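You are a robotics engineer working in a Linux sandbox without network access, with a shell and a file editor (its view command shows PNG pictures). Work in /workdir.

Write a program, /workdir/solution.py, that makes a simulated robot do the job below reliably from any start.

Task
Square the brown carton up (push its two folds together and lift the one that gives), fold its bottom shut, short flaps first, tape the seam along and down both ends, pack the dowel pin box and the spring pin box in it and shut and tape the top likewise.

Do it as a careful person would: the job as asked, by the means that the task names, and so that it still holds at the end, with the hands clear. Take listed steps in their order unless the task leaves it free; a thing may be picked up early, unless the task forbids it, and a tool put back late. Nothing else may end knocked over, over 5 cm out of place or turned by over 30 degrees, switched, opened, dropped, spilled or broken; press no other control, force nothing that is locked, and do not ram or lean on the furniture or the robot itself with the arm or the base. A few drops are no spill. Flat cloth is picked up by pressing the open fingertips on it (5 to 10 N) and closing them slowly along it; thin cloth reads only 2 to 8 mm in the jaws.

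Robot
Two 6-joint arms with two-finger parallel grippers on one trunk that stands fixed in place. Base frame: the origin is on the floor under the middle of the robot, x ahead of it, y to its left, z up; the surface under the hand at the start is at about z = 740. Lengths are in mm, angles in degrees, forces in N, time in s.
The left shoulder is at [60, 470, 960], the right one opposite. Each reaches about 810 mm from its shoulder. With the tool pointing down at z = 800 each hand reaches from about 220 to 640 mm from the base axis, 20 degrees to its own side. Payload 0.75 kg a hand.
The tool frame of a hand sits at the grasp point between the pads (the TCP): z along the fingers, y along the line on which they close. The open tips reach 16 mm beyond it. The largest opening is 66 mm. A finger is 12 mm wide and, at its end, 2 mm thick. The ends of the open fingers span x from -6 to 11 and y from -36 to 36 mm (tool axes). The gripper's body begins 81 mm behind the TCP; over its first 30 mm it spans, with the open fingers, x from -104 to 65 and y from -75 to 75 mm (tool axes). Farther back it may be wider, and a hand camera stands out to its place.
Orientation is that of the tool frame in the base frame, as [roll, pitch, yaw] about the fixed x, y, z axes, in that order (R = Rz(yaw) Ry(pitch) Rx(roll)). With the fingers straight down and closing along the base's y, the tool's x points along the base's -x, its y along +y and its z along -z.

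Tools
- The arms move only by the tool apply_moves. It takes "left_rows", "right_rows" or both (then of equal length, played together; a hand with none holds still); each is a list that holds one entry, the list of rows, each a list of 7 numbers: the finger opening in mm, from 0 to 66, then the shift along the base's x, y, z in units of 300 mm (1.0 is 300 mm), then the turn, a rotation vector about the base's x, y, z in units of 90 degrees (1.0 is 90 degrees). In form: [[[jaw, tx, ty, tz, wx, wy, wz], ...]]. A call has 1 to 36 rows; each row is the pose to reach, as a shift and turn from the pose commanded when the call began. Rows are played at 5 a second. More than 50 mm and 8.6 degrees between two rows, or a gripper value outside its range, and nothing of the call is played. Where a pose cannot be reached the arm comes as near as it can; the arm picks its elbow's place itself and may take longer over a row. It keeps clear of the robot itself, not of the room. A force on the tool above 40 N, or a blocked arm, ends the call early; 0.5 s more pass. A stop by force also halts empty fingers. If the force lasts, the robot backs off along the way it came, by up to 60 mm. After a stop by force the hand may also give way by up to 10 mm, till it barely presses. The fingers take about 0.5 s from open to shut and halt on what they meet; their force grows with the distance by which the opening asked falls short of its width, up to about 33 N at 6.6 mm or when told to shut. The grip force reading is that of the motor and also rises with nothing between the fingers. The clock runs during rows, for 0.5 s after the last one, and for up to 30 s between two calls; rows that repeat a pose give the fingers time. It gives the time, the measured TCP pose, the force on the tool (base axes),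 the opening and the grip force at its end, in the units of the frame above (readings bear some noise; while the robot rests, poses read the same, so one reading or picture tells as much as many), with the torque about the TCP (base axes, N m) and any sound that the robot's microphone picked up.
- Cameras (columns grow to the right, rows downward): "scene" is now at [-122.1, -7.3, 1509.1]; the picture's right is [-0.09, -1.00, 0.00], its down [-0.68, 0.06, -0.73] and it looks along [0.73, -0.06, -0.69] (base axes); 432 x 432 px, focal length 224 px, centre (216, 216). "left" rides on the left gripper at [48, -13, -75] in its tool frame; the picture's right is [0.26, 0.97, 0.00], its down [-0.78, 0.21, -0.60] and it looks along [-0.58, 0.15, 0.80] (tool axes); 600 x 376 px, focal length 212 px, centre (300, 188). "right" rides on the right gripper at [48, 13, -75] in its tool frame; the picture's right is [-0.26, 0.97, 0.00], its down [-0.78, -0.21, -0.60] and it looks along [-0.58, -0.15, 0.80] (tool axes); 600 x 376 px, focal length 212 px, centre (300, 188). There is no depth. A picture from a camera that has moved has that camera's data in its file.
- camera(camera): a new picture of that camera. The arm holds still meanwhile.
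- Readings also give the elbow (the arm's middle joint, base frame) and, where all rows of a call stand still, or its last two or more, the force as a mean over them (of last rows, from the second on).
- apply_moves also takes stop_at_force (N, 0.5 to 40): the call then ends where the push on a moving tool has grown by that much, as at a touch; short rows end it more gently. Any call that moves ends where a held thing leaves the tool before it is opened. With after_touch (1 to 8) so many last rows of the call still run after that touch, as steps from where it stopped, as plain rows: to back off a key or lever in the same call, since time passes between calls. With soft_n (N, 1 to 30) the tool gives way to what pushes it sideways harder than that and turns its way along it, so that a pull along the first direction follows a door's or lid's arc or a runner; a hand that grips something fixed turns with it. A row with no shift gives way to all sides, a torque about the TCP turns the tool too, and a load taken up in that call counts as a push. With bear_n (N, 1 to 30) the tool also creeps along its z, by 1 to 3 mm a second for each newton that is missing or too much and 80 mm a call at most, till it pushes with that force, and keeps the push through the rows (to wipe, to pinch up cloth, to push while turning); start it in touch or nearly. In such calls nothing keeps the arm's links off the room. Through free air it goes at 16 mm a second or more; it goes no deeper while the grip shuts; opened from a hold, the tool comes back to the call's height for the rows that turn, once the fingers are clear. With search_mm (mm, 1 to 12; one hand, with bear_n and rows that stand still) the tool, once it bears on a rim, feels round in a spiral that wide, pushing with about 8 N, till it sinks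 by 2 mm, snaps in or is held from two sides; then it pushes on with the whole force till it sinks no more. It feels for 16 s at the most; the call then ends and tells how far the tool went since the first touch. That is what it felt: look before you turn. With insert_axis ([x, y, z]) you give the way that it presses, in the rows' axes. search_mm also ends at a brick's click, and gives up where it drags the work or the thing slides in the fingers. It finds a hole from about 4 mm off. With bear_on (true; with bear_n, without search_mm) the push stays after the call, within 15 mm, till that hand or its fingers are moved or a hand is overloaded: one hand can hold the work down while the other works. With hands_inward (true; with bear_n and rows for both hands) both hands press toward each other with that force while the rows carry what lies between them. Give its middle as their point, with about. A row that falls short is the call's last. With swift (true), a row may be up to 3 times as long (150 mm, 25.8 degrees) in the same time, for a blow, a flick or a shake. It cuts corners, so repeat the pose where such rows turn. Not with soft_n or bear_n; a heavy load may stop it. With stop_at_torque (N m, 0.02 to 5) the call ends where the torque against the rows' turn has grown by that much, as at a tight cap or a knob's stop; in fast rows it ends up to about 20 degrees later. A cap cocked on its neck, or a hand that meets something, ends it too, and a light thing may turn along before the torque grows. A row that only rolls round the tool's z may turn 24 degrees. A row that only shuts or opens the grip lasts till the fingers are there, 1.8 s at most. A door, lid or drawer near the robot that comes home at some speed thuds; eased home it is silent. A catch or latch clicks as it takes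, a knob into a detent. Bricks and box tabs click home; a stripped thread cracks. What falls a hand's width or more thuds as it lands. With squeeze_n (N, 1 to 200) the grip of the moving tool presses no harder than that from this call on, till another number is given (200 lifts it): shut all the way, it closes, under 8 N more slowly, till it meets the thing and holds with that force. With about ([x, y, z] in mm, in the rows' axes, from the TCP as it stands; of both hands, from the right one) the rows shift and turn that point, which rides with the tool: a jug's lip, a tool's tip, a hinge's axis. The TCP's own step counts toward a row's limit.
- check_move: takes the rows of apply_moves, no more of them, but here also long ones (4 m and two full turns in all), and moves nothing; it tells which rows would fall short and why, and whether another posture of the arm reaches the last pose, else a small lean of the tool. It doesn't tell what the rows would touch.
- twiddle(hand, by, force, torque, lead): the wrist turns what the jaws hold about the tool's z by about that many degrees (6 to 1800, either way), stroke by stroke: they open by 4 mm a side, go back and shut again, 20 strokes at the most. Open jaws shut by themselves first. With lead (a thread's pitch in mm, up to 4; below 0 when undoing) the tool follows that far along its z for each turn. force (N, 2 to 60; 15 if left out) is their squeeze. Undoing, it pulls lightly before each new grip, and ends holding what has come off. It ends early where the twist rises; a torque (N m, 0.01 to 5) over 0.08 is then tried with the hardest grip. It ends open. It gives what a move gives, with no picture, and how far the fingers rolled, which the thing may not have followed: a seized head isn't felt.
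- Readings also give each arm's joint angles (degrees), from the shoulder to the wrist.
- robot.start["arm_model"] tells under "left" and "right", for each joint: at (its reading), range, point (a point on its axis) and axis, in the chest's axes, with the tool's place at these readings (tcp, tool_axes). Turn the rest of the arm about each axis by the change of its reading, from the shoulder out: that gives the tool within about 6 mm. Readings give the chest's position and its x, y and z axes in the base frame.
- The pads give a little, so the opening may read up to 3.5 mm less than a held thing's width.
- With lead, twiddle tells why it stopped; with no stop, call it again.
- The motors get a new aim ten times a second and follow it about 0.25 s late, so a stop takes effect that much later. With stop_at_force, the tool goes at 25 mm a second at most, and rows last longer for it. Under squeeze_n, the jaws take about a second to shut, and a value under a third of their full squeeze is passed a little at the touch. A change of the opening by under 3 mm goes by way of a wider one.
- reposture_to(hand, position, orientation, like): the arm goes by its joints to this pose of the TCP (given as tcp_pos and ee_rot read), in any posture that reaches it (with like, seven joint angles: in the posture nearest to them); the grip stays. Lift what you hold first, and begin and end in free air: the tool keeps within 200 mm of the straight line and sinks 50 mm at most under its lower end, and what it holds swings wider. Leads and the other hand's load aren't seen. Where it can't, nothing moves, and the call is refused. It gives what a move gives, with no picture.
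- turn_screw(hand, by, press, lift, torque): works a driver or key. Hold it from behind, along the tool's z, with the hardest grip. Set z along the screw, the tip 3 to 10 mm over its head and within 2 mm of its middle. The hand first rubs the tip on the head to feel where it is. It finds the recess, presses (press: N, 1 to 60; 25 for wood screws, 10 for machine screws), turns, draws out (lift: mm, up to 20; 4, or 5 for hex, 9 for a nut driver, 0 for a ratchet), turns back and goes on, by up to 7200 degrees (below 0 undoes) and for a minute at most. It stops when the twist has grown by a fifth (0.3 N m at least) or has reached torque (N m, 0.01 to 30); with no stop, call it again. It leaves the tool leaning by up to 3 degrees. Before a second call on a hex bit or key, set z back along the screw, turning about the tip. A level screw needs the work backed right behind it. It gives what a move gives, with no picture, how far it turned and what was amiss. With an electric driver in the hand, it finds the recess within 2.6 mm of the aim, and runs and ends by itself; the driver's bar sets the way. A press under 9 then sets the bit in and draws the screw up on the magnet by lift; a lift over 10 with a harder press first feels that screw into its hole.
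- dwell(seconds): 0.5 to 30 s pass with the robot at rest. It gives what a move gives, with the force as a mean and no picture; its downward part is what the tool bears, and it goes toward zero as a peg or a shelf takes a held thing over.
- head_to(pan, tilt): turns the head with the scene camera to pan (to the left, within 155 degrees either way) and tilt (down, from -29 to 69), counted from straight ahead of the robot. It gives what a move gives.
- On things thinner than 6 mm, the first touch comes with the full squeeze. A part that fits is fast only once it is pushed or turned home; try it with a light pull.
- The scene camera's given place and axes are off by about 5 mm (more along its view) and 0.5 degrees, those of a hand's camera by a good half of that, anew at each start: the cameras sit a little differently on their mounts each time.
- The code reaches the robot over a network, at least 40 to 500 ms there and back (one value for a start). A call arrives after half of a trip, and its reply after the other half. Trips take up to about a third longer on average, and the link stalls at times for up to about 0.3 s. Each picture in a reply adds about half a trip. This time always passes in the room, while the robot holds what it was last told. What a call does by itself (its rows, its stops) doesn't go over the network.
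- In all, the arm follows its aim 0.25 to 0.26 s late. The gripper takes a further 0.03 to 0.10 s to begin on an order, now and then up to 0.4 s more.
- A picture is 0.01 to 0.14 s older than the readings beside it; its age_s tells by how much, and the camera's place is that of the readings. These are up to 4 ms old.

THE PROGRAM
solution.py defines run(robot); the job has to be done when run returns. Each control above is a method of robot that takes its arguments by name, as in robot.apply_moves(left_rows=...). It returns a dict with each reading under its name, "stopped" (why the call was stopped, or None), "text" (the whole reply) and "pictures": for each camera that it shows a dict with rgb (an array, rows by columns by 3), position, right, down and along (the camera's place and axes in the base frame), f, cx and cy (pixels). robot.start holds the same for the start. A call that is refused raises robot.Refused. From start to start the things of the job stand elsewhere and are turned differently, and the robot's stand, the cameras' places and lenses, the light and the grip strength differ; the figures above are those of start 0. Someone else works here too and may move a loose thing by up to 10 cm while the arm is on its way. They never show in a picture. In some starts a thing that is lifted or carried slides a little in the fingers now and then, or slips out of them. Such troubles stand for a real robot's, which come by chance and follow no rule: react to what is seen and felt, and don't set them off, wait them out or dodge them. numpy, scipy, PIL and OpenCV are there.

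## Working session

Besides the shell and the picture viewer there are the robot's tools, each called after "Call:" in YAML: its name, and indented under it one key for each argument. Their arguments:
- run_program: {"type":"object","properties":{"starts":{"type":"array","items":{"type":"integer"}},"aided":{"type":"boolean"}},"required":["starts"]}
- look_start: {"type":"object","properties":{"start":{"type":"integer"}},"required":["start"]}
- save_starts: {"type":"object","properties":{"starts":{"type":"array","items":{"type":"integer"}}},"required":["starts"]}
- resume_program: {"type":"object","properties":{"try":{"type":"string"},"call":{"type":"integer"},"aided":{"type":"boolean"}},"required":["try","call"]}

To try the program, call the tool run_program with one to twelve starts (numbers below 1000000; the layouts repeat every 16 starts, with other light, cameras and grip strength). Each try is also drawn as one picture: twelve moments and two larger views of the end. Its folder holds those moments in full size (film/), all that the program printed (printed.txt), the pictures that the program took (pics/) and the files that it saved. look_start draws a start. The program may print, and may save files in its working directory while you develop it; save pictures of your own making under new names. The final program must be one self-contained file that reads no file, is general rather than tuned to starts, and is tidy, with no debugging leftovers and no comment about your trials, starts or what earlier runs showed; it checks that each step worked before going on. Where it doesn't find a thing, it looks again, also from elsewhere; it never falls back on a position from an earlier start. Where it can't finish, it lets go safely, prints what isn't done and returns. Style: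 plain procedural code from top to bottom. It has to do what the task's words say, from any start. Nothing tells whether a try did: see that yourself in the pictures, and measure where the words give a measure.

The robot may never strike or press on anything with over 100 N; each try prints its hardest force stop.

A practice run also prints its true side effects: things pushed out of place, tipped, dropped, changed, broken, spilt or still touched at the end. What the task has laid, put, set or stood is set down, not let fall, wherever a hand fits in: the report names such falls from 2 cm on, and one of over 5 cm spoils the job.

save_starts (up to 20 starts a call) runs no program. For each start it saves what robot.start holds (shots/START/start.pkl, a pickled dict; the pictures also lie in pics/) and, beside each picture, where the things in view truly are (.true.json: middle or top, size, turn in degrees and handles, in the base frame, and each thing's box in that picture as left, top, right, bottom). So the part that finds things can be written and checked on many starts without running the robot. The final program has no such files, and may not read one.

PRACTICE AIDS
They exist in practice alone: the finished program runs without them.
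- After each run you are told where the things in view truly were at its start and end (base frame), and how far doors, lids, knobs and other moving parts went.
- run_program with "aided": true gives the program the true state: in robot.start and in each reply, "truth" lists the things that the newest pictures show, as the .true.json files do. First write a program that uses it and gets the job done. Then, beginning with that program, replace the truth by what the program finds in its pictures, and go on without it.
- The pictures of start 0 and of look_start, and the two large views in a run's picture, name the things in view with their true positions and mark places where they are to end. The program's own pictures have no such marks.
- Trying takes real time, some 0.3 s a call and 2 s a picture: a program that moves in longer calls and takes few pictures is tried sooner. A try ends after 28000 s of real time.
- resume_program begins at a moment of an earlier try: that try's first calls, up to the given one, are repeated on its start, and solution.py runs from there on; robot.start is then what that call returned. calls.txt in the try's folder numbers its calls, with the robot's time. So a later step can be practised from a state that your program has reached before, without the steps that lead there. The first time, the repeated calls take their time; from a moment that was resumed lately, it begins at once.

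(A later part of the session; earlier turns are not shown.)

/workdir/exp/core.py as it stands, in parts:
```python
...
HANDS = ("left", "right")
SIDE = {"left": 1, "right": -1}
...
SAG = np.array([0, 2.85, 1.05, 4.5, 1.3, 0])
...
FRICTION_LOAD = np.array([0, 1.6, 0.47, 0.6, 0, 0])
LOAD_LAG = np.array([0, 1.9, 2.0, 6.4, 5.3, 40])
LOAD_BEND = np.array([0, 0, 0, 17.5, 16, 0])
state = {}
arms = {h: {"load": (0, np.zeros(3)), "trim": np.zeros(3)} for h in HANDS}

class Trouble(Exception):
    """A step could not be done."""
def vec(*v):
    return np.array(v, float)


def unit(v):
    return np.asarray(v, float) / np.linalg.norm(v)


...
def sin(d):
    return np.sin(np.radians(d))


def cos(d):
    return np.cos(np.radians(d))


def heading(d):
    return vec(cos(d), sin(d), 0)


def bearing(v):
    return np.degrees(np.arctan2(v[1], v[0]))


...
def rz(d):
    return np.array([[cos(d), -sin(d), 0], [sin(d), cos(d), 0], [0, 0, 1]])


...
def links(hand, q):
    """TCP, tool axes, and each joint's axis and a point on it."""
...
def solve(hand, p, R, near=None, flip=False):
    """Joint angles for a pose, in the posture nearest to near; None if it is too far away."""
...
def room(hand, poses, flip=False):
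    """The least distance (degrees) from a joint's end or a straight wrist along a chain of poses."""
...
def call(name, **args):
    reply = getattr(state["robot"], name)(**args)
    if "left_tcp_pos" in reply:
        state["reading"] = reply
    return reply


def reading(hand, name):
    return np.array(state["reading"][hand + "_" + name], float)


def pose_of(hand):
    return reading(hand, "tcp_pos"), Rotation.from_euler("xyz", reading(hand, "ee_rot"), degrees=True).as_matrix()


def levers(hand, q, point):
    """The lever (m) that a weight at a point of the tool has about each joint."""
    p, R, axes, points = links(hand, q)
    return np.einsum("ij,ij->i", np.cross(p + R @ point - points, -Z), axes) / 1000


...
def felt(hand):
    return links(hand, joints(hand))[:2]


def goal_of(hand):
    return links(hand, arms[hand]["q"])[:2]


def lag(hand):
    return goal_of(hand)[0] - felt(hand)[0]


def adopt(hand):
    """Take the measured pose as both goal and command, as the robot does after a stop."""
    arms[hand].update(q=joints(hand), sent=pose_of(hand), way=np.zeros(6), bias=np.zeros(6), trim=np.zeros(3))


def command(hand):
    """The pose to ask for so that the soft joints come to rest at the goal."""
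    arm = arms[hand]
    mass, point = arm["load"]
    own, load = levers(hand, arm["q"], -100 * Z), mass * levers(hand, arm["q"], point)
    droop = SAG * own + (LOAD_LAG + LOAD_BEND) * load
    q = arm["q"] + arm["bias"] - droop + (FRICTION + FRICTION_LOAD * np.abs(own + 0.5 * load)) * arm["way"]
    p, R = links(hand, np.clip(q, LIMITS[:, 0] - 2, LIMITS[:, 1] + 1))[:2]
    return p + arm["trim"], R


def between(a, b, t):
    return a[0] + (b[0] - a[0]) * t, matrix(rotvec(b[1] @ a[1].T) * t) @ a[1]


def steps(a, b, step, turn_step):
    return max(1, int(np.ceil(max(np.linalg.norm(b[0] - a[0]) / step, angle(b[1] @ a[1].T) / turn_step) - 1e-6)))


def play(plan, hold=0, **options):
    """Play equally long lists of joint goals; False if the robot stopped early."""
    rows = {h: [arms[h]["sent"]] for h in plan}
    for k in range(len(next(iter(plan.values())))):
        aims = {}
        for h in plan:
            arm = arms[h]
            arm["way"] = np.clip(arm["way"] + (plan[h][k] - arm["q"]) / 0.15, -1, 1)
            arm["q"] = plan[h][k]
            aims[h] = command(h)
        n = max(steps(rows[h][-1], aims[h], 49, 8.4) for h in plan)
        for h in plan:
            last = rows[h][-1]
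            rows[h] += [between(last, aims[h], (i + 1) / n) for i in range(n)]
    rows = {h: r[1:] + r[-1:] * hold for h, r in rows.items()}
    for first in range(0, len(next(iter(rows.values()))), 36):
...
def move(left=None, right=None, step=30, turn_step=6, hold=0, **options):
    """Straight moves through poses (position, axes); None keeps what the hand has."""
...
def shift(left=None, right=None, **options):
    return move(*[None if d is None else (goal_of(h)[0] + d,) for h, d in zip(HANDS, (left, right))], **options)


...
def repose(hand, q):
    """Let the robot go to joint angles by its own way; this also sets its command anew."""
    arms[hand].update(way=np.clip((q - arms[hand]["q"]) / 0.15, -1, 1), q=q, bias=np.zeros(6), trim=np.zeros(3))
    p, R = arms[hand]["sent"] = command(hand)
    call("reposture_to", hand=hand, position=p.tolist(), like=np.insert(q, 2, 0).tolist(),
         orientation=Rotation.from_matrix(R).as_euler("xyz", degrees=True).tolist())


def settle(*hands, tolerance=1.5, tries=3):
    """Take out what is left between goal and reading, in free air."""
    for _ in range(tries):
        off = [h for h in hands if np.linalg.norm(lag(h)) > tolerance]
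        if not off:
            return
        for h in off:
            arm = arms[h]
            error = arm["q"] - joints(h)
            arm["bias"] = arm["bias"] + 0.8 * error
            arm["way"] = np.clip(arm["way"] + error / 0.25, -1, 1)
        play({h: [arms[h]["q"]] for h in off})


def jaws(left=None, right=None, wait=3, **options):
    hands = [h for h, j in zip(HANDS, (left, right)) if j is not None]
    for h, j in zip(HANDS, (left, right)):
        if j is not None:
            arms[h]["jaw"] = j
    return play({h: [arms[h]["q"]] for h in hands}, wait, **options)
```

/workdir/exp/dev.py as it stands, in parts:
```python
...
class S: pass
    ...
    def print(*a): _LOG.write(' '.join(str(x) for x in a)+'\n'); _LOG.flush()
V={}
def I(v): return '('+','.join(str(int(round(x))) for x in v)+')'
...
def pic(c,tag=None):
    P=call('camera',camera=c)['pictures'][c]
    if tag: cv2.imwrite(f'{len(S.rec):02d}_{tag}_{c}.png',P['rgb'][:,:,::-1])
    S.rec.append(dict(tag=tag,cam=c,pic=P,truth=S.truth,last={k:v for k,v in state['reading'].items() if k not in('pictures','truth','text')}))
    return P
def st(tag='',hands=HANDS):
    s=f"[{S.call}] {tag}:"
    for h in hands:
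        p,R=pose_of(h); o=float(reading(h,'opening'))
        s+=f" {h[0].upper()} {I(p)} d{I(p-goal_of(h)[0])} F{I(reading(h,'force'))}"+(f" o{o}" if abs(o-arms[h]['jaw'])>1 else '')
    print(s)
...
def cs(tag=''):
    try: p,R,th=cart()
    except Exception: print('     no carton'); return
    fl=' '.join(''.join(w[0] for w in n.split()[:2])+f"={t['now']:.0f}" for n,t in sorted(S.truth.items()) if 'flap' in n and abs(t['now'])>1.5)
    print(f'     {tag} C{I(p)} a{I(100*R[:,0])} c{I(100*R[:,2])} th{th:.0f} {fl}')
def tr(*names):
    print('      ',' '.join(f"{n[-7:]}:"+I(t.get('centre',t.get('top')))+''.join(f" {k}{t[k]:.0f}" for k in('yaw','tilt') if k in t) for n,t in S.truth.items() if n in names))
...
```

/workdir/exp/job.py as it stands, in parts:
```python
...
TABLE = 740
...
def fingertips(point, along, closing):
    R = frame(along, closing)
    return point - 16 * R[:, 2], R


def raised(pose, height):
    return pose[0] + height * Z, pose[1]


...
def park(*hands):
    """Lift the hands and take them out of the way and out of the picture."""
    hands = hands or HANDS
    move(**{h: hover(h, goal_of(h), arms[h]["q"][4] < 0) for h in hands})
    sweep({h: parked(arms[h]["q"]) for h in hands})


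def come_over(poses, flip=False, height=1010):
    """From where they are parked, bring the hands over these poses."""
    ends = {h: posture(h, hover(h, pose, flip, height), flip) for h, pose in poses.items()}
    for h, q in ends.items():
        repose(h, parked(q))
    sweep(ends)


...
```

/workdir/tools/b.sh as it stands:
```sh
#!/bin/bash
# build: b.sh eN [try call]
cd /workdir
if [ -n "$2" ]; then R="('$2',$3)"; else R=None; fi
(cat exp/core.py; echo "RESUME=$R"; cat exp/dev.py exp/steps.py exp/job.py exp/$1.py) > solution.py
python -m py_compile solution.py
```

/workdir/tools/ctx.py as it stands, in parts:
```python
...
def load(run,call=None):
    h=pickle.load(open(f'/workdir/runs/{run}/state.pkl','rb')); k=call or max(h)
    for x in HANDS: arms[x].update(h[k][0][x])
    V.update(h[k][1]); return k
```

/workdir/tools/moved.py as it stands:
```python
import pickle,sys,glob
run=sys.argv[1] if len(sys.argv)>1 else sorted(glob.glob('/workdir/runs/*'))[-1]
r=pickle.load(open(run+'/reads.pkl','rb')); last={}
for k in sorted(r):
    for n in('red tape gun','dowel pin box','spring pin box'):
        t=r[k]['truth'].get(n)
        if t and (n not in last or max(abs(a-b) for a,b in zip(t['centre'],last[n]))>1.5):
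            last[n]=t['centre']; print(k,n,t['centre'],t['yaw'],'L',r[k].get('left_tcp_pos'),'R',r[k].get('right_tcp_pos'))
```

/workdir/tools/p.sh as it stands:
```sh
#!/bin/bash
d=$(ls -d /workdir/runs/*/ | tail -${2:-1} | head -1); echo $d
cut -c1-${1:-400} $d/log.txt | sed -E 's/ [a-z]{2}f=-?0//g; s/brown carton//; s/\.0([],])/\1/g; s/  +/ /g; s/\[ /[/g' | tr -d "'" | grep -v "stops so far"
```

```bash
cd /workdir && cat tools/ctx.py; cat > tools/stiff.py <<'E'
import pickle,glob
exec(open('/workdir/exp/core.py').read())
np.set_printoptions(precision=2,suppress=True,linewidth=150)
A={h:[] for h in HANDS}
for run in ['055','057','058','059','060']:
    d=glob.glob(f'/workdir/runs/{run}_*')[0]
    reads=pickle.load(open(d+'/reads.pkl','rb')); hist=pickle.load(open(d+'/state.pkl','rb'))
    for k,r in reads.items():
        if 'left_tcp_pos' not in r or k not in hist or r.get('stopped'): continue
        state['reading']=r
        for h in HANDS:
            a=hist[k][0][h]; q=solve(h,*pose_of(h),reading(h,'joint angles')[[0,1,3,4,5,6]]); qs=solve(h,*a['sent'],q)
            if qs is None or q is None or abs(q[4])<15: continue
            p,R,ax,pt=links(h,q); F=reading(h,'force'); T=reading(h,'wrist_torque')
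            tau=np.einsum('ij,ij->i',np.cross((p-pt)/1000,F)+T,ax)
            A[h].append((qs-q,tau,levers(h,q,-100*Z)))
for h in HANDS:
    D=np.array(A[h]); print(h,len(D))
    for j in range(6):
        M=np.c_[D[:,1,j],D[:,2,j],np.ones(len(D))]; y=D[:,0,j]; ok=np.abs(y)<6
        for _ in range(3):
            c=np.linalg.lstsq(M[ok],y[ok],rcond=None)[0]; e=y-M@c; ok=np.abs(e)<2.5*e[ok].std()
        print(j,c,'rms',round(e[ok].std(),3),'tau sd',D[:,1,j].std().round(2))
E
python tools/stiff.py
```

```text
import sys
__name__='offline'
exec(open('/workdir/exp/core.py').read()); RESUME=None
exec(open('/workdir/exp/dev.py').read()); exec(open('/workdir/exp/steps.py').read()); exec(open('/workdir/exp/job.py').read())
def load(run,call=None):
    h=pickle.load(open(f'/workdir/runs/{run}/state.pkl','rb')); k=call or max(h)
    for x in HANDS: arms[x].update(h[k][0][x])
    V.update(h[k][1]); return k
left 247
0 [-0.23  0.    0.1 ] rms 0.186 tau sd 2.28
1 [-0.29  1.32 -1.64] rms 0.678 tau sd 2.7
2 [-0.17 -3.15  0.6 ] rms 0.288 tau sd 3.26
3 [-0.5  -4.44  0.15] rms 0.439 tau sd 0.54
4 [-0.01  1.   -0.04] rms 0.338 tau sd 2.08
5 [-2.69  0.   -0.07] rms 0.317 tau sd 0.14
right 252
0 [-0.29  0.    0.04] rms 0.294 tau sd 3.47
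1 [-0.36  3.3  -2.3 ] rms 0.624 tau sd 2.17
2 [-0.17 -0.65 -0.11] rms 0.22 tau sd 2.72
3 [-0.44 -5.35 -0.  ] rms 0.363 tau sd 0.86
4 [-0.02 -3.47 -0.05] rms 0.383 tau sd 2.22
5 [-4.5   0.   -0.08] rms 0.301 tau sd 0.14
```

```bash
cd /workdir && python - <<'E'
s=open('exp/core.py').read()
s=s.replace('''LOAD_LAG = np.array([0, 1.9, 2.0, 6.4, 5.3, 40])''','''GIVE = np.array([0.26, 0.19, 0.2, 0.65, 0.54, 4])''')
s=s.replace('''def levers(hand, q, point):
    """The lever (m) that a weight at a point of the tool has about each joint."""
    p, R, axes, points = links(hand, q)
    return np.einsum("ij,ij->i", np.cross(p + R @ point - points, -Z), axes) / 1000''','''def levers(hand, q, point, force=-Z):
    """The torque (N m) that a force at a point of the tool has about each joint."""
    p, R, axes, points = links(hand, q)
    return np.einsum("ij,ij->i", np.cross(p + R @ point - points, force), axes) / 1000''')
s=s.replace('''    droop = SAG * own + (LOAD_LAG + LOAD_BEND) * load
''','''    droop = SAG * own + (9.81 * GIVE + LOAD_BEND) * load - GIVE * levers(hand, arm["q"], 16 * Z, arm["push"])
''')
s=s.replace('''"trim": np.zeros(3)} for h in HANDS}''','''"trim": np.zeros(3), "push": np.zeros(3)} for h in HANDS}''')
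s=s.replace('''bias=np.zeros(6), trim=np.zeros(3))''','''bias=np.zeros(6), trim=np.zeros(3),
                      push=np.zeros(3))''')
s+='''

def press(left=None, right=None, rows=5, hold=0):
    """Let the hands push with these forces (N) where they stand, raising them row by row."""
    ends = {h: f for h, f in zip(HANDS, (left, right)) if f is not None}
    return play({h: [arms[h]["q"]] * rows for h in ends}, hold, ends)
'''
s=s.replace('''def play(plan, hold=0, **options):''','''def play(plan, hold=0, pushes=None, **options):''')
s=s.replace('''    for k in range(len(next(iter(plan.values())))):
        aims = {}
        for h in plan:
            arm = arms[h]
''','''    count = len(next(iter(plan.values())))
    for k in range(count):
        aims = {}
        for h in plan:
            arm = arms[h]
            if pushes and h in pushes:
                arm["push"] = arm["push"] + (pushes[h] - arm["push"]) / (count - k)
''')
open('exp/core.py','w').write(s)
s=open('exp/job.py').read()
s+='''

def slide_flat(start, end):
    """Press open fingers on the flat carton and slide it toward a place, as far as one hand reaches."""
    best = None
    for hand in HANDS:
        for offset in (0, -50, 50):
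            for roll in (0, 180):
                route = []
                for t in np.linspace(0, 1, 11):
                    p, R = between(start, end, t)
                    pose = fingertips(p + R @ vec(0, offset, 0), -Z, R @ heading(90 + roll))
                    if room(hand, [raised(pose, 60), *route, pose]) < 6:
                        break
                    route.append(pose)
                if best is None or len(route) - abs(offset) / 100 > best[0]:
                    best = len(route) - abs(offset) / 100, hand, route
    _, hand, route = best
    if len(route) < 2:
        raise Trouble("the flat carton is out of reach")
    jaws(**{hand: 66}, wait=0)
    come_over({hand: route[0]})
    move(**{hand: raised(route[0], 20)})
    settle(hand)
    move(**{hand: route[0]}, step=6)
    press(**{hand: -7 * Z}); st('press',[hand])
    move(**{hand: route[1:]}, step=10, turn_step=3); st(f'slid {len(route)}',[hand])
    press(**{hand: 0 * Z}, rows=2)
    shift(**{hand: 40 * Z}, step=10)
    park(hand)
'''
open('exp/job.py','w').write(s)
s=open('exp/steps.py').read()
s+='''def true_flat():
    t=S.truth['inside']; R=rz(t['yaw']+90); return vec(*t['top'][:2],750)+R@vec(45,-70,0),R
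def wall(): return S.truth['left wall']['now']
'''
open('exp/steps.py','w').write(s)
E
cat > exp/e27.py <<'E'
def tips(h,flat,depth,z,lean,flatjaw):
    p,R=flat; out=SIDE[h]*R[:,1]; along=-Z*cos(lean)-out*sin(lean)
    pt=vec(*p[:2],740+z)+out*(170-depth)
    c=[fingertips(pt,along,s*(R[:,0] if flatjaw else out)) for s in(1,-1)]
    return max(c,key=lambda P:P[1][:,0]@(-Z if flatjaw else -X))
def attempt(flat,zt,hl,hr,F,cfg):
    v=flat[1][:,1]
    def both(d,zl,zr): return dict(left=tips('left',flat,d,zt['left']+zl,*cfg['left']),right=tips('right',flat,d,zt['right']+zr,*cfg['right']))
    move(**both(-14,hl,hr),step=6); settle(*HANDS,tolerance=1)
    move(**both(-1,hl,hr),step=4); a=I([felt(h)[0][2]-goal_of(h)[0][2] for h in HANDS])
    ok=press(-F*v,F*v); d0=np.linalg.norm(felt('left')[0]-felt('right')[0]); w=[wall()]; 
    if V.get('verbose'): st('push')
    f=I([reading(h,'force')@v for h in HANDS])
    for z in (15,35):
        if ok: ok=move(right=both(-1+z*z/600,hl,hr+z)['right'],step=5); w.append(wall())
    print(f'hl {hl} hr {hr} F {F} dz{a} f{f} ok {ok} wall {w} dd {np.linalg.norm(felt("left")[0]-felt("right")[0])-d0:.1f} d0 {d0:.1f}')
    if V.get('verbose'): st('up')
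    move(right=both(-1,hl,hr)['right'],step=6); press(0*v,0*v,rows=3)
    move(**both(-16,hl+1,hr+1),step=6)
    if not ok:
        shift(30*Z,30*Z)
        for h in HANDS: repose(h,arms[h]['q'])
def main():
    call('head_to',pan=5,tilt=52); park(); pic('scene','start'); call('dwell',seconds=.5)
    slide_flat(true_flat(),(vec(345,-115,750),np.eye(3))); print(I(true_flat()[0]),bearing(true_flat()[1][:,0]))
    jaws(0,0,wait=0); V['verbose']=1
    for cfg,tests in ((dict(left=(40,0),right=(40,0)),[(0,5,20),(0,5,12),(0,3,20),(0,7,20),(2,5,20),(0,1,20),(0,9,20)]),(dict(left=(40,0),right=(40,1)),[(0,0,20),(0,2,20),(0,0,12),(-2,-2,20)])):
        flat=true_flat()
        come_over({h:tips(h,flat,-16,0,*cfg[h]) for h in HANDS})
        move(**{h:tips(h,flat,-16,20,*cfg[h]) for h in HANDS}); settle(*HANDS)
        move(**{h:tips(h,flat,-16,-7,*cfg[h]) for h in HANDS},step=4); st('floor')
        zt={h:(felt(h)[0]+16*felt(h)[1][:,2])[2]-740 for h in HANDS}; print(zt)
        for t in tests:
            attempt(true_flat(),zt,*t,cfg); V['verbose']=0
        pic('left','a'); pic('right','a'); park()
E
tools/b.sh e27
```

```text
(no output)
```

Call:
run_program:
  starts: [0]
  aided: true

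```text
start 0: the program ran to its end; ended at 217 s after 159 calls; force stops 2, the hardest at 49 N; side effects: none; picture: runs/061_start0/film.png
truly, at the start (base frame, mm): dowel pin box middle [597.0, 88.0, 757.0], turned 96.0 degrees; brown carton inside top [357.0, -32.0, 813.0], turned -101.0 degrees; spring pin box middle [580.0, -133.0, 757.0], turned 153.0 degrees; brown carton back wall middle [374.0, -177.0, 751.0], turned to 178.0 degrees (shut 90.0, open 0.0); brown carton back top flap middle [459.0, -194.0, 751.0], turned to 0.0 degrees (shut 90.0, open 0.0); brown carton back bottom flap middle [289.0, -161.0, 751.0], turned to 0.0 degrees (shut 90.0, open 0.0); red tape gun middle [415.0, 239.0, 769.0], turned 2.0 degrees; brown carton left bottom flap middle [326.0, 5.0, 748.0], turned to 0.0 degrees (shut 90.0, open 0.0); brown carton left wall middle [407.0, -10.0, 748.0], turned to 2.0 degrees (shut 90.0, open 0.0); brown carton front bottom flap middle [316.0, -24.0, 742.0], turned to 0.0 degrees (shut 90.0, open 0.0); brown carton front top flap middle [486.0, -56.0, 742.0], turned to 0.0 degrees (shut 90.0, open 0.0); brown carton left top flap middle [487.0, -26.0, 748.0], turned to 0.0 degrees (shut 90.0, open 0.0)
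truly, at the end (base frame, mm): brown carton middle [373.0, 21.0, 742.0], turned -95.0 degrees; dowel pin box middle [597.0, 88.0, 757.0], turned 96.0 degrees; brown carton inside top [328.0, 24.0, 813.0], turned -95.0 degrees; spring pin box middle [580.0, -133.0, 757.0], turned 153.0 degrees; brown carton back top flap middle [447.0, -126.0, 753.0], turned to 0.0 degrees (shut 90.0, open 0.0); red tape gun middle [421.0, 264.0, 769.0], turned -9.0 degrees; brown carton back wall middle [361.0, -119.0, 753.0], turned to 177.2 degrees (shut 90.0, open 0.0); brown carton back bottom flap middle [275.0, -112.0, 753.0], turned to 0.0 degrees (shut 90.0, open 0.0); brown carton left top flap middle [457.0, 44.0, 749.0], turned to 0.0 degrees (shut 90.0, open 0.0); brown carton left wall middle [375.0, 51.0, 749.0], turned to 2.8 degrees (shut 90.0, open 0.0)
truly, parts that move: brown carton back wall turns from 90 (shut) to 0 (open) degrees: 178 at the start, 158.1 to 178 on the way, 177.2 at the end; brown carton back top flap turns from 90 (shut) to 0 (open) degrees: 0 at the start, 0 to 0 on the way, 0 at the end; brown carton back bottom flap turns from 90 (shut) to 0 (open) degrees: 0 at the start, 0 to 0 on the way, 0 at the end; brown carton left bottom flap turns from 90 (shut) to 0 (open) degrees: 0 at the start, 0 to 0 on the way, 0 at the end; brown carton left wall turns from 90 (shut) to 0 (open) degrees: 2 at the start, 2 to 21.9 on the way, 2.8 at the end; brown carton front bottom flap turns from 90 (shut) to 0 (open) degrees: 0 at the start, 0 to 0.2 on the way, 0.2 at the end; brown carton front top flap turns from 90 (shut) to 0 (open) degrees: 0 at the start, 0 to 0.1 on the way, 0 at the end; brown carton left top flap turns from 90 (shut) to 0 (open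) degrees: 0 at the start, 0 to 0 on the way, 0 at the end
```

```bash
cd /workdir && tools/p.sh
```

```text
/workdir/runs/061_start0/
[14] press: R (388,-106,770) d(0,3,4) F(1,1,16)
[15] slid 11: R (351,-112,771) d(6,3,5) F(12,10,4)
(348,-113,750) -4.0
[27] floor: L (362,82,754) d(0,-1,9) F(-14,17,22) R (337,-309,753) d(3,0,7) F(-15,-9,26)
{left: np.float64(1.7883742685404513), right: np.float64(0.39821741601133454)}
[33] push: L (365,69,754) d(4,1,0) F(-5,26,5) R (338,-294,760) d(3,0,2) F(-6,-21,5)
hl 0 hr 5 F 20 dz(0,1) f(25,-21) ok True wall [2, 8.5, 17.2] dd -4.8 d0 364.4
[35] up: L (365,67,754) d(4,-1,0) F(-5,20,5) R (334,-289,797) d(-2,3,4) F(4,-12,-6)
hl 0 hr 5 F 12 dz(0,0) f(21,-14) ok True wall [2, 7.6, 13.4] dd -2.7 d0 364.5
hl 0 hr 3 F 20 dz(0,-1) f(23,-19) ok True wall [2.8, 8.9, 17.8] dd -4.0 d0 363.1
hl 0 hr 7 F 20 dz(0,1) f(26,-20) ok True wall [3, 8.6, 18.1] dd -5.2 d0 364.3
hl 2 hr 5 F 20 dz(0,0) f(25,-19) ok True wall [3.3, 9.6, 18.7] dd -4.5 d0 362.7
hl 0 hr 1 F 20 dz(0,1) f(21,-18) ok True wall [4.1, 9.6, 18.6] dd -4.7 d0 362.3
hl 0 hr 9 F 20 dz(0,0) f(26,-20) ok True wall [4, 10.3, 19.6] dd -4.7 d0 364.1
 [114] STOP stopped in row 7 (right hand): the force on the tool passed its limit at 47 N (the reading
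[114] floor: L (373,102,754) d(0,0,0) F(-2,4,6) R (353,-285,758) d(0,0,0) F(-1,-5,5)
{left: np.float64(1.6518256090934074), right: np.float64(5.870146224021369)}
hl 0 hr 0 F 20 dz(1,0) f(24,-24) ok True wall [4.3, 9.9, 19.2] dd -5.4 d0 363.1
hl 0 hr 2 F 20 dz(0,1) f(24,-19) ok True wall [5.9, 12.2, 21.5] dd -6.0 d0 363.1
hl 0 hr 0 F 12 dz(0,0) f(15,-9) ok True wall [6.1, 11.6, 14.6] dd -3.2 d0 361.6
 [148] STOP stopped in row 1 (right hand): the force on the tool passed its limit at 49 N (the reading
hl -2 hr -2 F 20 dz(7,4) f(27,-23) ok True wall [6.3, 12.9, 21.9] dd -6.3 d0 362.7
```

```bash
cd /workdir
for r in 012 013 014; do echo "--- $r"; tail -14 runs/${r}_start0/solution.py | cut -c1-200 | sed -n '/^def \(main\|run\)/,$p'; cut -c1-150 runs/${r}_start0/log.txt | sed -E 's/ [a-z]{2}f=-?0//g' | head -24; done; cat exp/e3.py exp/e4.py | cut -c1-200
```

```text
--- 012
[ 46.3  36.7  81.4  52.4  38.1 -94.4]
[6] at: L (365,219,762) d(-2,4,5) F(-5,5,7)
[8] grip: L (365,219,762) d(-2,3,5) F(-4,2,5) o21.8
32.0
       bw=178 lw=2 pe gun:(415,238,769) yaw3 tilt0
[9] lift: L (358,226,868) d(-6,6,-14) F(0,1,-14) o21.7
       bw=178 lw=2 pe gun:(412,240,871) yaw2 tilt6
[ 21.5  13.4 123.8  89.2  54.5  82.7]
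[ 8.9 31.1 92.9 74.3 65.9 96. ]
[ 48.4   9.1 145.2 175.3  40.2 -36.7]
[11] turned: L (382,169,1019) d(1,0,-13) F(12,-5,-5) o21.7
       bw=178 lw=2 pe gun:(342,162,979) yaw-153 tilt93
{'name': 'red tape gun', 'centre': [342.0, 162.0, 979.0], 'size': [307.0, 125.0, 58.0], 'yaw': -153.0, 'tilt': 93, 'foot_top_z': [813.0, 1144.0], 'han
[15] z30: L (380,169,964) d(-1,1,2) F(2,1,1) o21.7
       bw=178 lw=2 pe gun:(342,163,920) yaw-151 tilt93
[16] z15: L (379,169,950) d(-2,1,4) F(2,1,2) o21.7
       bw=178 lw=2 pe gun:(341,163,907) yaw-151 tilt93
[17] z5: L (380,168,944) d(-1,0,8) F(2,0,4) o21.7
       bw=178 lw=2 pe gun:(342,162,900) yaw-151 tilt93
[18] z-5: L (384,166,942) d(3,-2,16) F(4,-2,12) o21.7
       bw=178 lw=2 pe gun:(345,160,900) yaw-152 tilt92
[19] z-15: L (385,166,934) d(4,-2,18) F(5,-2,14) o22.0
       bw=178 lw=2 pe gun:(343,160,896) yaw-156 tilt90
[21] d30: L (406,176,928) d(-3,-2,11) F(-10,1,8) o22.5
--- 013
[ 46.3  36.7  81.4  52.4  38.1 -94.4]
[5] at: L (365,220,762) d(-4,4,5) F(-5,5,6)
[6] grip: L (366,218,762) d(-3,2,5) F(-5,4,5) o21.7
32.7
       bw=178 lw=2 pe gun:(416,237,769) yaw3 tilt0
[7] lift: L (357,224,869) d(-7,5,-13) F(-1,0,-13) o21.6
       bw=178 lw=2 pe gun:(411,238,872) yaw1 tilt6
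[ 36.8  35.  102.4  28.2  34.1 -75.6]
[9] turned: L (357,-17,992) d(-4,5,-9) F(-7,10,-3) o21.6 R (400,-150,773) d(0,0,11) F(1,-1,13)
       bw=178 lw=2 pe gun:(325,-21,945) yaw-150 tilt93
[10] z25: L (359,-22,966) d(-2,1,0) F(2,-2,1) o21.6
       bw=178 lw=2 pe gun:(328,-25,917) yaw-149 tilt93
[11] z15: L (360,-23,963) d(-1,0,6) F(1,-1,5) o21.6
       bw=178 lw=2 pe gun:(329,-27,913) yaw-147 tilt94
[12] z5: L (361,-24,962) d(1,-2,16) F(3,-3,9) o21.6
       bw=178 lw=2 pe gun:(330,-28,913) yaw-149 tilt93
[13] z0: L (363,-25,962) d(2,-2,21) F(1,0,12) o21.6
       bw=178 lw=2 pe gun:(332,-29,913) yaw-149 tilt93
[14] z-5: L (365,-26,962) d(4,-3,25) F(3,-4,15) o21.6
       bw=178 lw=2 pe gun:(333,-29,913) yaw-150 tilt92
[16] d30: L (387,-14,954) d(-2,-2,18) F(-7,4,10) o22.5
       bw=178 lw=2 pe gun:(351,-20,911) yaw-152 tilt92
[18] d80: L (433,1,951) d(-3,-4,15) F(-10,6,9) o22.7
       bw=178 lw=2 pe gun:(396,-4,910) yaw-154 tilt91
--- 014
/workdir/runs/014_start0 True
   note ['stops so far: 1, the hardest at 43 N']
[1] press: L (376,-30,753) d(6,7,-3) F(1,3,0) R (364,-228,895) d(-3,12,4) F(-8,-3,5)
       bw=68 lw=112 rw=112 carton:(376,-164,748) yaw-92 tilt4
   note ['stops so far: 1, the hardest at 43 N']
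   note ['stops so far: 1, the hardest at 43 N']
[3] left away: L (378,44,919) d(3,1,-17) F(-2,0,-6) R (364,-228,896) d(-2,12,4) F(-4,-1,2)
       bw=72 lw=108 rw=108 carton:(376,-164,742) yaw-92 tilt0
   note ['stops so far: 1, the hardest at 43 N']
[4] arc105: R (362,-209,889) d(-6,8,1) F(-8,-7,2)
       bw=64 lw=116 rw=116 carton:(376,-163,742) yaw-92 tilt0
   note ['stops so far: 1, the hardest at 43 N']
[5] arc115: R (364,-186,881) d(-6,9,1) F(-7,-7,2)
       bw=57 lw=123 rw=123 carton:(377,-156,742) yaw-91 tilt0
   note ['stops so far: 1, the hardest at 43 N']
[6] arc125: R (365,-167,869) d(-6,8,1) F(-8,-8,2)
       bw=48 lw=132 rw=132 carton:(377,-151,742) yaw-91 tilt0
   note ['stops so far: 1, the hardest at 43 N']
[8] back110: R (367,-189,891) d(-2,11,-8) F(9,6,-3)
       bw=65 lw=115 rw=115 carton:(379,-139,742) yaw-91 tilt0
   note ['stops so far: 1, the hardest at 43 N']
[9] back90: R (365,-240,901) d(-1,11,-7) F(9,6,-3)
       bw=87 lw=93 rw=93 carton:(379,-139,742) yaw-92 tilt0
   note ['stops so far: 1, the hardest at 43 N']
def run(robot):
    init(robot)
    rng=np.random.default_rng(1)
    data=[]
    t=S.truth['inside']; c=A(*t['top'][:2],740)+Rz(t['yaw']+90)@A(45,-70,0)
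    def rec(tag): data.append((tag,dict(S.cmd),{k:v for k,v in S.last.items() if k not in('pictures','truth','text')}))
    rec('start')
    for h in ('left','right'):
        s=SIDE[h]; o='right' if h=='left' else 'left'
        move(**{o:(A(330,-s*420,1050),DOWN)},step=45); rec('park')
        for k in range(9):
            while True:
                cam=c+A(rng.uniform(-120,100),rng.uniform(-150,150)+s*50,rng.uniform(190,330))
                a=rng.uniform(-100,100)
                p,R=look2(h,cam,c,Rz(a)@X,rng.uniform(15,28))
                p0,R0=S.cmd[h]; rv=Rot.from_matrix(R@R0.T).as_rotvec()
                if p[2]>860 and all(margin(h,p0+(p-p0)*f,Rot.from_rotvec(rv*f).as_matrix()@R0)>8 and ik(h,p0+(p-p0)*f,Rot.from_rotvec(rv*f).as_matrix()@R0)[4]>15 for f in np.linspace(.1,1,10)): break
            move(**{h:(p,R)},step=40,astep=8); rec('big'+h)
            pic(h)
            if k%3==0:
                S.last=robot.dwell(seconds=2); rec('dwell'+h)
            for j in range(2):
                d=unit(rng.normal(size=3))*rng.uniform(3,20)
                if margin(h,S.cmd[h][0]+d,R)>3: move(**{h:(S.cmd[h][0]+d,)},step=5); rec('small'+h)
    pickle.dump(data,open('data.pkl','wb'))
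    dump()
    robot.head_to(pan=120,tilt=0)
def gunR(t,al):
    a=np.radians(al); gx=-(np.cos(a)*t+np.sin(a)*Z); gy=-np.sin(a)*t+np.cos(a)*Z
    return np.column_stack([gx,gy,np.cross(gx,gy)])
def run(robot):
    init(robot)
    upd(robot.head_to(pan=20,tilt=55)); S.n+=1
    g=S.truth['red tape gun']; G=Rz(g['yaw']-2); H=np.array(g['handles'][0],float)
    be=np.radians(30); Tg=frame([np.sin(be),0,-np.cos(be)],Y); pg=A(42,0,-7)
    R=G@Tg; p=H+G@pg
    pr,RR=look2('right',[400,-60,900],[400,200,790],[0,0,1],15); print(ik('right',pr,RR))
    move((p-70*R[:,2],R,55),([380,-150,950],)); settle(p-30*R[:,2],n=1); settle(p); st('at',['left'])
    move((None,None,0),hold=4); st('grip',['left']); print(S.last['left_grip_force']); tr('red tape gun')
    move((p+120*Z,),step=12); st('lift',['left']); tr('red tape gun')
    roller=A(233,-26,0)-pg
    def pose(c,t,al):
        Gm=gunR(t,al); return c-Gm@roller,Gm@Tg
    t=Rz(20)@X; c=A(320,-30,753)
    RR=frame([0,0.35,-1],X); pr=A(400,-150,762)
    if RR[1,0]>0: RR=frame([0,0.35,-1],-X)
    print(ik('right',pr,RR))
    move(pose(c+100*Z+100*Y,t,70),(pr+80*Z,RR),step=20,astep=5)
    move(pose(c+60*Z,t,70),(pr,RR),step=15); st('turned'); tr('red tape gun')
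    for z in (25,15,5,0,-5):
        move(pose(c+z*Z,t,70),step=8); st(f'z{z}',['left']); tr('red tape gun')
    pic('right','down')
    for d in (30,80,130):
        move(pose(c+d*t-5*Z,t,70),step=8); st(f'd{d}',['left']); tr('red tape gun'); pic('right','pull')
    pic('scene','pull')
    move(pose(c+d*t+40*Z,t,70),step=8); st(f'up',['left']); tr('red tape gun'); pic('right','up')
    dump()
```

```bash
cd /workdir && python - <<'E'
s=open('exp/job.py').read()
s+='''

def tip_of(hand):
    p, R = felt(hand)
    return p + 16 * R[:, 2]


def touch_down(*hands):
    """Lower the hands till they meet something; the heights at which their tips then read."""
    for _ in range(10):
        free = [h for h in hands if lag(h)[2] > -3.5]
        if not free:
            return {h: tip_of(h)[2] for h in hands}
        shift(**{h: -3 * Z for h in free})
    raise Trouble("the fingers found nothing to touch")


def square_up(flat):
    """Push the two folds together, lift the right one, and fold the tube past square so that it stays square."""
    v = flat[1][:, 1]
    fold = vec(*flat[0][:2], 0) + 170 * v
    level = {h: TABLE for h in HANDS}

    def poke(hand, across, height, lean):
        along = -Z * cos(lean) - SIDE[hand] * v * sin(lean)
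        return fingertips(fold + across * v + (level[hand] + height) * Z, along, np.cross(along, SIDE[hand] * flat[1][:, 0]) * V['sq'])

    def left(opened, gap=0):
        t = np.clip((opened - 35) / 40, 0, 1)
        return poke("left", gap + 1 + 3 * t, 14 * t, 37 + 15 * t)

    def right(opened, gap=0):
        lean = np.interp(opened, [40, 80, 135], [37, 45, 28])
        return poke("right", -201 - gap - 140 * cos(opened), 140 * sin(opened), lean)

    def thrust(opened):
        diagonal = unit(v * (200 + 140 * cos(opened)) - Z * 140 * sin(opened))
        return np.interp(opened, [15, 40, 100, 135], [20, 10, 7, 7]) * diagonal

    jaws(0, 0, wait=0)
    wide = {"left": left(0, 16), "right": right(0, 16)}
    come_over(wide)
    move(**{h: raised(p, 12) for h, p in wide.items()})
    settle(*HANDS)
    level.update(touch_down(*HANDS)); print(level)
    move(left(0, 16), right(2, 16))
    settle(*HANDS, tolerance=1)
    move(left(0), right(2), step=4)
    press(-20 * v, 20 * v); st('push')
    for opened in (9, 16, 25, 35, 47, 60, 75, 90, 105):
        force = thrust(opened)
        move(left(opened), right(opened), step=6, turn_step=3, pushes={"left": -(force @ v) * v, "right": force})
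        st(f'arc {opened} wall {wall()}'); tr('brown carton')
    press(right=thrust(105) - 5 * Z, rows=2)
    move(left(105, 45), step=12, pushes={"left": 0 * Z}); st(f'left off {wall()}')
    for opened in (115, 125, 135, 139):
        move(right=right(opened), step=6, pushes={"right": thrust(opened) - 5 * Z}); st(f'arc {opened} wall {wall()}', ['right']); tr('brown carton')
    call("dwell", seconds=4); print(wall(), tip_of('right')[2] - level['right'])
    for opened in (125, 110, 95):
        move(right=right(opened), step=8, pushes={"right": thrust(opened) * (opened - 95) / 40}); st(f'arc {opened} wall {wall()}', ['right'])
    move(right=raised(right(90, 25), 25), step=10)
    move(left(105, 60), step=12)
    park()
'''
open('exp/job.py','w').write(s)
E
cat > exp/e28.py <<'E'
def main():
    call('head_to',pan=5,tilt=52); park(); pic('scene','start'); call('dwell',seconds=.5)
    g=S.truth['red tape gun']['centre']; yl=min(g[1]-200,50)
    slide_flat(true_flat(),(vec(345,yl-170,750),np.eye(3))); print(I(true_flat()[0]),bearing(true_flat()[1][:,0]))
    V['sq']=1
    square_up(true_flat()); cs(); tr('red tape gun')
E
cat > /tmp/t.py <<'E'
exec(open('/workdir/tools/ctx.py').read())
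for h in HANDS:
  for s in (1,-1):
    for lean in (37,52):
        al=-Z*cos(lean)-SIDE[h]*Y*sin(lean)
        P=fingertips(vec(345,40 if h=='left' else -300,745),al,np.cross(al,SIDE[h]*X)*s)
        print(h,s,lean,I(P[1][:,0]),I(solve(h,*P)))
E
python /tmp/t.py
```

```text
left 1 37 (1,0,0) (46,38,105,73,26,162)
left 1 52 (1,0,0) (42,42,110,107,38,125)
left -1 37 (-1,0,0) (46,38,105,73,26,-18)
left -1 52 (-1,0,0) (42,42,110,107,38,-55)
right 1 37 (-1,0,0) (8,27,134,73,39,-58)
right 1 52 (-1,0,0) (0,35,133,81,53,-75)
right -1 37 (1,0,0) (8,27,134,73,39,122)
right -1 52 (1,0,0) (0,35,133,81,53,105)
```

```bash
cd /workdir && sed -i "s/np.cross(along, SIDE\[hand\] \* flat\[1\]\[:, 0\]) \* V\['sq'\])/np.cross(flat[1][:, 0], along))/" exp/job.py && tools/b.sh e28
```

```text
(no output)
```

Call:
run_program:
  starts: [0]
  aided: true

```text
start 0: the program ran to its end; ended at 91 s after 60 calls; force stops 0; side effects: none; picture: runs/062_start0/film.png
truly, at the start (base frame, mm): dowel pin box middle [597.0, 88.0, 757.0], turned 96.0 degrees; brown carton inside top [357.0, -32.0, 813.0], turned -101.0 degrees; spring pin box middle [580.0, -133.0, 757.0], turned 153.0 degrees; brown carton back wall middle [374.0, -177.0, 751.0], turned to 178.0 degrees (shut 90.0, open 0.0); brown carton back top flap middle [459.0, -194.0, 751.0], turned to 0.0 degrees (shut 90.0, open 0.0); brown carton back bottom flap middle [289.0, -161.0, 751.0], turned to 0.0 degrees (shut 90.0, open 0.0); red tape gun middle [415.0, 239.0, 769.0], turned 2.0 degrees; brown carton left bottom flap middle [326.0, 5.0, 748.0], turned to 0.0 degrees (shut 90.0, open 0.0); brown carton left wall middle [407.0, -10.0, 748.0], turned to 2.0 degrees (shut 90.0, open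 0.0); brown carton front bottom flap middle [316.0, -24.0, 742.0], turned to 0.0 degrees (shut 90.0, open 0.0); brown carton front top flap middle [486.0, -56.0, 742.0], turned to 0.0 degrees (shut 90.0, open 0.0); brown carton left top flap middle [487.0, -26.0, 748.0], turned to 0.0 degrees (shut 90.0, open 0.0)
truly, at the end (base frame, mm): dowel pin box middle [597.0, 88.0, 757.0], turned 96.0 degrees; brown carton inside top [307.0, -39.0, 813.0], turned -93.0 degrees; spring pin box middle [580.0, -133.0, 757.0], turned 153.0 degrees; brown carton back top flap middle [430.0, -186.0, 751.0], turned to 0.0 degrees (shut 90.0, open 0.0); brown carton back wall middle [344.0, -181.0, 751.0], turned to 178.0 degrees (shut 90.0, open 0.0); brown carton front top flap middle [438.0, -47.0, 742.0], turned to 0.1 degrees (shut 90.0, open 0.0); red tape gun middle [419.0, 266.0, 769.0], turned -12.0 degrees; brown carton left top flap middle [435.0, -16.0, 748.0], turned to 0.0 degrees (shut 90.0, open 0.0)
truly, parts that move: brown carton back wall turns from 90 (shut) to 0 (open) degrees: 178 at the start, 178 to 178 on the way, 178 at the end; brown carton back top flap turns from 90 (shut) to 0 (open) degrees: 0 at the start, 0 to 0 on the way, 0 at the end; brown carton back bottom flap turns from 90 (shut) to 0 (open) degrees: 0 at the start, 0 to 0 on the way, 0 at the end; brown carton left bottom flap turns from 90 (shut) to 0 (open) degrees: 0 at the start, 0 to 0 on the way, 0 at the end; brown carton left wall turns from 90 (shut) to 0 (open) degrees: 2 at the start, 2 to 2 on the way, 2 at the end; brown carton front bottom flap turns from 90 (shut) to 0 (open) degrees: 0 at the start, 0 to 0.1 on the way, 0.1 at the end; brown carton front top flap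 turns from 90 (shut) to 0 (open) degrees: 0 at the start, 0 to 0.1 on the way, 0.1 at the end; brown carton left top flap turns from 90 (shut) to 0 (open) degrees: 0 at the start, 0 to 0 on the way, 0 at the end
```

```bash
cd /workdir && tools/p.sh | tr '\n' ' ' | sed 's/\[\([0-9]\)/\n[\1/g'
```

```text
/workdir/runs/062_start0/ 
[13] press: R (390,-107,770) d(2,3,4) F(-10,-11,15) 
[14] slid 11: R (351,-127,770) d(6,4,5) F(11,10,3) (346,-129,750) -3.0000000000000004 {left: np.float64(748.4238483937073), right: np.float64(740.5555989553384)} 
[37] push: L (350,37,768) d(-6,-14,7) F(-6,5,3) R (338,-299,763) d(1,11,4) F(-5,-2,-1) 
[38] arc 9 wall 2.0: L (350,37,768) d(-6,-14,7) F(-4,6,2) R (335,-295,781) d(-2,13,5) F(8,1,-8)   
[39] arc 16 wall 2.0: L (350,36,769) d(-6,-15,7) F(-6,6,4) R (334,-293,796) d(-3,11,4) F(8,2,-9)   
[40] arc 25 wall 2.0: L (352,36,769) d(-4,-15,8) F(-3,2,3) R (335,-287,816) d(-2,9,3) F(0,0,-8)   
[41] arc 35 wall 2.0: L (353,39,768) d(-3,-13,7) F(4,-3,2) R (336,-276,835) d(-3,8,2) F(-1,0,-7)   
[42] arc 47 wall 2.0: L (352,48,767) d(-4,-5,2) F(1,-3,0) R (337,-261,856) d(-2,4,0) F(-2,0,-8)   
[43] arc 60 wall 2.0: L (353,50,772) d(-3,-5,4) F(2,-3,2) R (339,-236,875) d(-2,5,1) F(-2,-2,-8)   
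[44] arc 75 wall 2.0: L (353,52,776) d(-3,-5,4) F(2,-2,3) R (340,-203,889) d(-2,4,2) F(-8,-4,1)   
[45] arc 90 wall 2.0: L (354,54,774) d(-2,-3,2) F(0,-2,4) R (342,-167,893) d(-2,4,1) F(-9,-7,1)   
[46] arc 105 wall 2.0: L (353,55,774) d(-3,-2,1) F(-1,0,4) R (344,-131,890) d(-2,3,1) F(-7,-7,2)   
[48] left off 2.0: L (356,102,769) d(-2,-1,-3) F(6,-6,-9) R (343,-130,885) d(-3,4,-3) F(-6,-5,2) 
[49] arc 115 wall 2.0: R (344,-109,876) d(-3,1,-5) F(-6,-8,2)   
[50] arc 125 wall 2.0: R (344,-88,864) d(-5,0,-5) F(-7,-8,2)   
[51] arc 135 wall 2.0: R (343,-69,848) d(-6,0,-6) F(-8,-8,1)   
[52] arc 139 wall 2.0: R (343,-62,839) d(-7,1,-7) F(-7,-9,4)   2.0 85.16516537320058 
[54] arc 125 wall 2.0: R (347,-86,868) d(-2,2,-1) F(8,9,-4) 
[55] arc 110 wall 2.0: R (345,-120,886) d(-1,2,1) F(7,7,-4) 
[56] arc 95 wall 2.0: R (344,-157,894) d(0,2,1) F(9,7,-4)  C(348,-112,746) a(6,100,0) c(100,-6,0) th2   ape gun:(419,266,769) yaw-12 tilt0 
```

```bash
cd /workdir && python tools/moved.py; sed -n '17,38p' runs/062_start0/calls.txt | tr '\n' ';'; python - <<'E'
import pickle
r=pickle.load(open('/workdir/runs/062_start0/reads.pkl','rb'))
for k in range(19,37): print(k,r[k]['left_tcp_pos'],r[k]['left_ee_rot'],r[k]['left_force'],r[k]['truth']['red tape gun']['centre'])
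print(r[19]['truth']['red tape gun'])
E
```

```text
1 red tape gun [415.0, 239.0, 769.0] 2.0 L [326.1, 138.9, 1038.2] R [367.5, -199.4, 1044.9]
1 dowel pin box [597.0, 88.0, 757.0] 96.0 L [326.1, 138.9, 1038.2] R [367.5, -199.4, 1044.9]
1 spring pin box [580.0, -133.0, 757.0] 153.0 L [326.1, 138.9, 1038.2] R [367.5, -199.4, 1044.9]
48 red tape gun [417.0, 254.0, 769.0] -5.0 L [356.2, 101.5, 769.2] R [342.8, -130.1, 885.2]
58 red tape gun [419.0, 265.0, 769.0] -12.0 L [356.8, 116.6, 769.7] R [342.1, -195.2, 919.0]
17 24.4 s apply_moves;18 26.4 s apply_moves;19 27.7 s apply_moves;20 29.2 s reposture_to;21 30.9 s reposture_to;22 33.0 s apply_moves;23 35.7 s apply_moves;24 36.6 s apply_moves;25 37.5 s apply_moves;26 38.3 s apply_moves;27 39.2 s apply_moves;28 40.0 s apply_moves;29 40.9 s apply_moves;30 41.8 s apply_moves;31 42.6 s apply_moves;32 43.5 s apply_moves;33 44.4 s apply_moves;34 45.2 s apply_moves;35 46.1 s apply_moves;36 47.5 s apply_moves;37 49.4 s apply_moves;38 50.7 s apply_moves;19 [402.7, 347.8, 1080.8] [-178.0, 1.8, -148.7] [1.7, -0.5, -2.6] [415.0, 239.0, 769.0]
20 [475.0, 222.2, 1148.7] [-132.0, 12.7, -158.5] [1.2, 0.6, 5.6] [415.0, 239.0, 769.0]
21 [475.1, 221.8, 1148.4] [-131.9, 12.7, -158.5] [1.3, -0.3, 5.1] [415.0, 239.0, 769.0]
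22 [357.6, 66.5, 1010.1] [-142.7, 0.2, 177.1] [-7.9, 7.9, -2.2] [415.0, 239.0, 769.0]
23 [355.8, 64.6, 762.9] [-143.0, 0.0, 176.7] [-5.7, 4.8, 5.2] [415.0, 239.0, 769.0]
24 [355.0, 68.5, 760.8] [-143.1, 0.0, 177.1] [8.1, -6.9, -6.7] [415.0, 239.0, 769.0]
25 [357.5, 68.3, 766.2] [-143.4, -0.3, 177.2] [-1.1, 0.3, -5.9] [415.0, 239.0, 769.0]
26 [359.3, 65.8, 768.3] [-142.5, 0.4, 177.3] [4.9, -4.0, -1.6] [415.0, 239.0, 769.0]
27 [358.8, 65.4, 768.3] [-142.4, 0.3, 177.3] [5.7, -3.8, -2.3] [415.0, 239.0, 769.0]
28 [358.6, 65.5, 768.2] [-142.5, 0.3, 177.3] [5.6, -4.6, -2.1] [415.0, 239.0, 769.0]
29 [359.1, 65.6, 765.1] [-142.5, 0.6, 177.2] [-4.5, 4.1, 4.6] [415.0, 239.0, 769.0]
30 [358.5, 66.1, 761.9] [-142.6, 0.4, 177.2] [-7.5, 6.7, 5.0] [415.0, 239.0, 769.0]
31 [358.7, 65.3, 761.1] [-142.4, 0.5, 177.1] [-3.3, 3.5, 4.9] [415.0, 239.0, 769.0]
32 [357.8, 66.3, 762.6] [-142.8, 0.0, 177.2] [2.7, -4.7, -7.6] [415.0, 239.0, 769.0]
33 [356.8, 67.0, 762.9] [-142.8, 0.1, 176.9] [6.7, -6.4, -6.5] [415.0, 239.0, 769.0]
34 [356.8, 66.9, 763.2] [-142.7, 0.2, 176.8] [3.3, -1.4, -0.2] [415.0, 239.0, 769.0]
35 [356.0, 67.6, 758.8] [-143.2, 0.0, 177.3] [-4.4, 4.8, 4.1] [415.0, 239.0, 769.0]
36 [355.6, 53.2, 761.0] [-143.2, 0.1, 177.2] [-6.6, 7.8, 5.2] [415.0, 239.0, 769.0]
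{'name': 'red tape gun', 'centre': [415.0, 239.0, 769.0], 'size': [307.0, 125.0, 58.0], 'yaw': 2.0, 'tilt': 0, 'foot_top_z': [740.0, 798.0], 'handles': [[322.0, 219.0, 769.0]]}
```

```bash
cd /workdir && python - <<'E'
s=open('exp/core.py').read()
old=s[s.index('''            arm["bias"] = arm["bias"] + 0.8 * error'''):s.index('''        play({h: [arms[h]["q"]] for h in off})''')]
new='''            matters = np.abs(error) > [0.12, 0.12, 0.15, 0.3, 0.3, 0.5]
            arm["bias"] = arm["bias"] + 0.7 * error * matters
            arm["way"] = np.where(matters, np.sign(error), arm["way"])
'''
s=s.replace(old,new).replace("tolerance=1.5, tries=3","tolerance=2, tries=2")
open('exp/core.py','w').write(s)
s=open('exp/job.py').read()
old=s[s.index("def touch_down"):s.index("def square_up")]
new='''def touch_down(*hands):
    """Go on lowering the hands till they meet something; the heights at which their tips then read."""
    free = list(hands)
    for _ in range(8):
        before = {h: tip_of(h)[2] for h in free}
        shift(**{h: -3.5 * Z for h in free})
        free = [h for h in free if before[h] - tip_of(h)[2] > 1.4 or lag(h)[2] > -3]
        if not free:
            return {h: tip_of(h)[2] for h in hands}
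    raise Trouble("the fingers found nothing to touch")


'''
s=s.replace(old,new)
s=s.replace('''    move(**{h: raised(p, 12) for h, p in wide.items()})
    settle(*HANDS)
''','''    move(**{h: [raised(p, 30), raised(p, 5)] for h, p in wide.items()}, step=20)
''')
s=s.replace('''    move(left(105, 45), step=12, pushes={"left": 0 * Z}); st(f'left off {wall()}')
''','''    move([raised(left(105, 16), 40), raised(left(105, 65), 70)], step=12, pushes={"left": 0 * Z}); st(f'left off {wall()}')
''').replace('''    move(left(105, 60), step=12)
''','')
open('exp/job.py','w').write(s)
E
tools/b.sh e28
```

```text
(no output)
```

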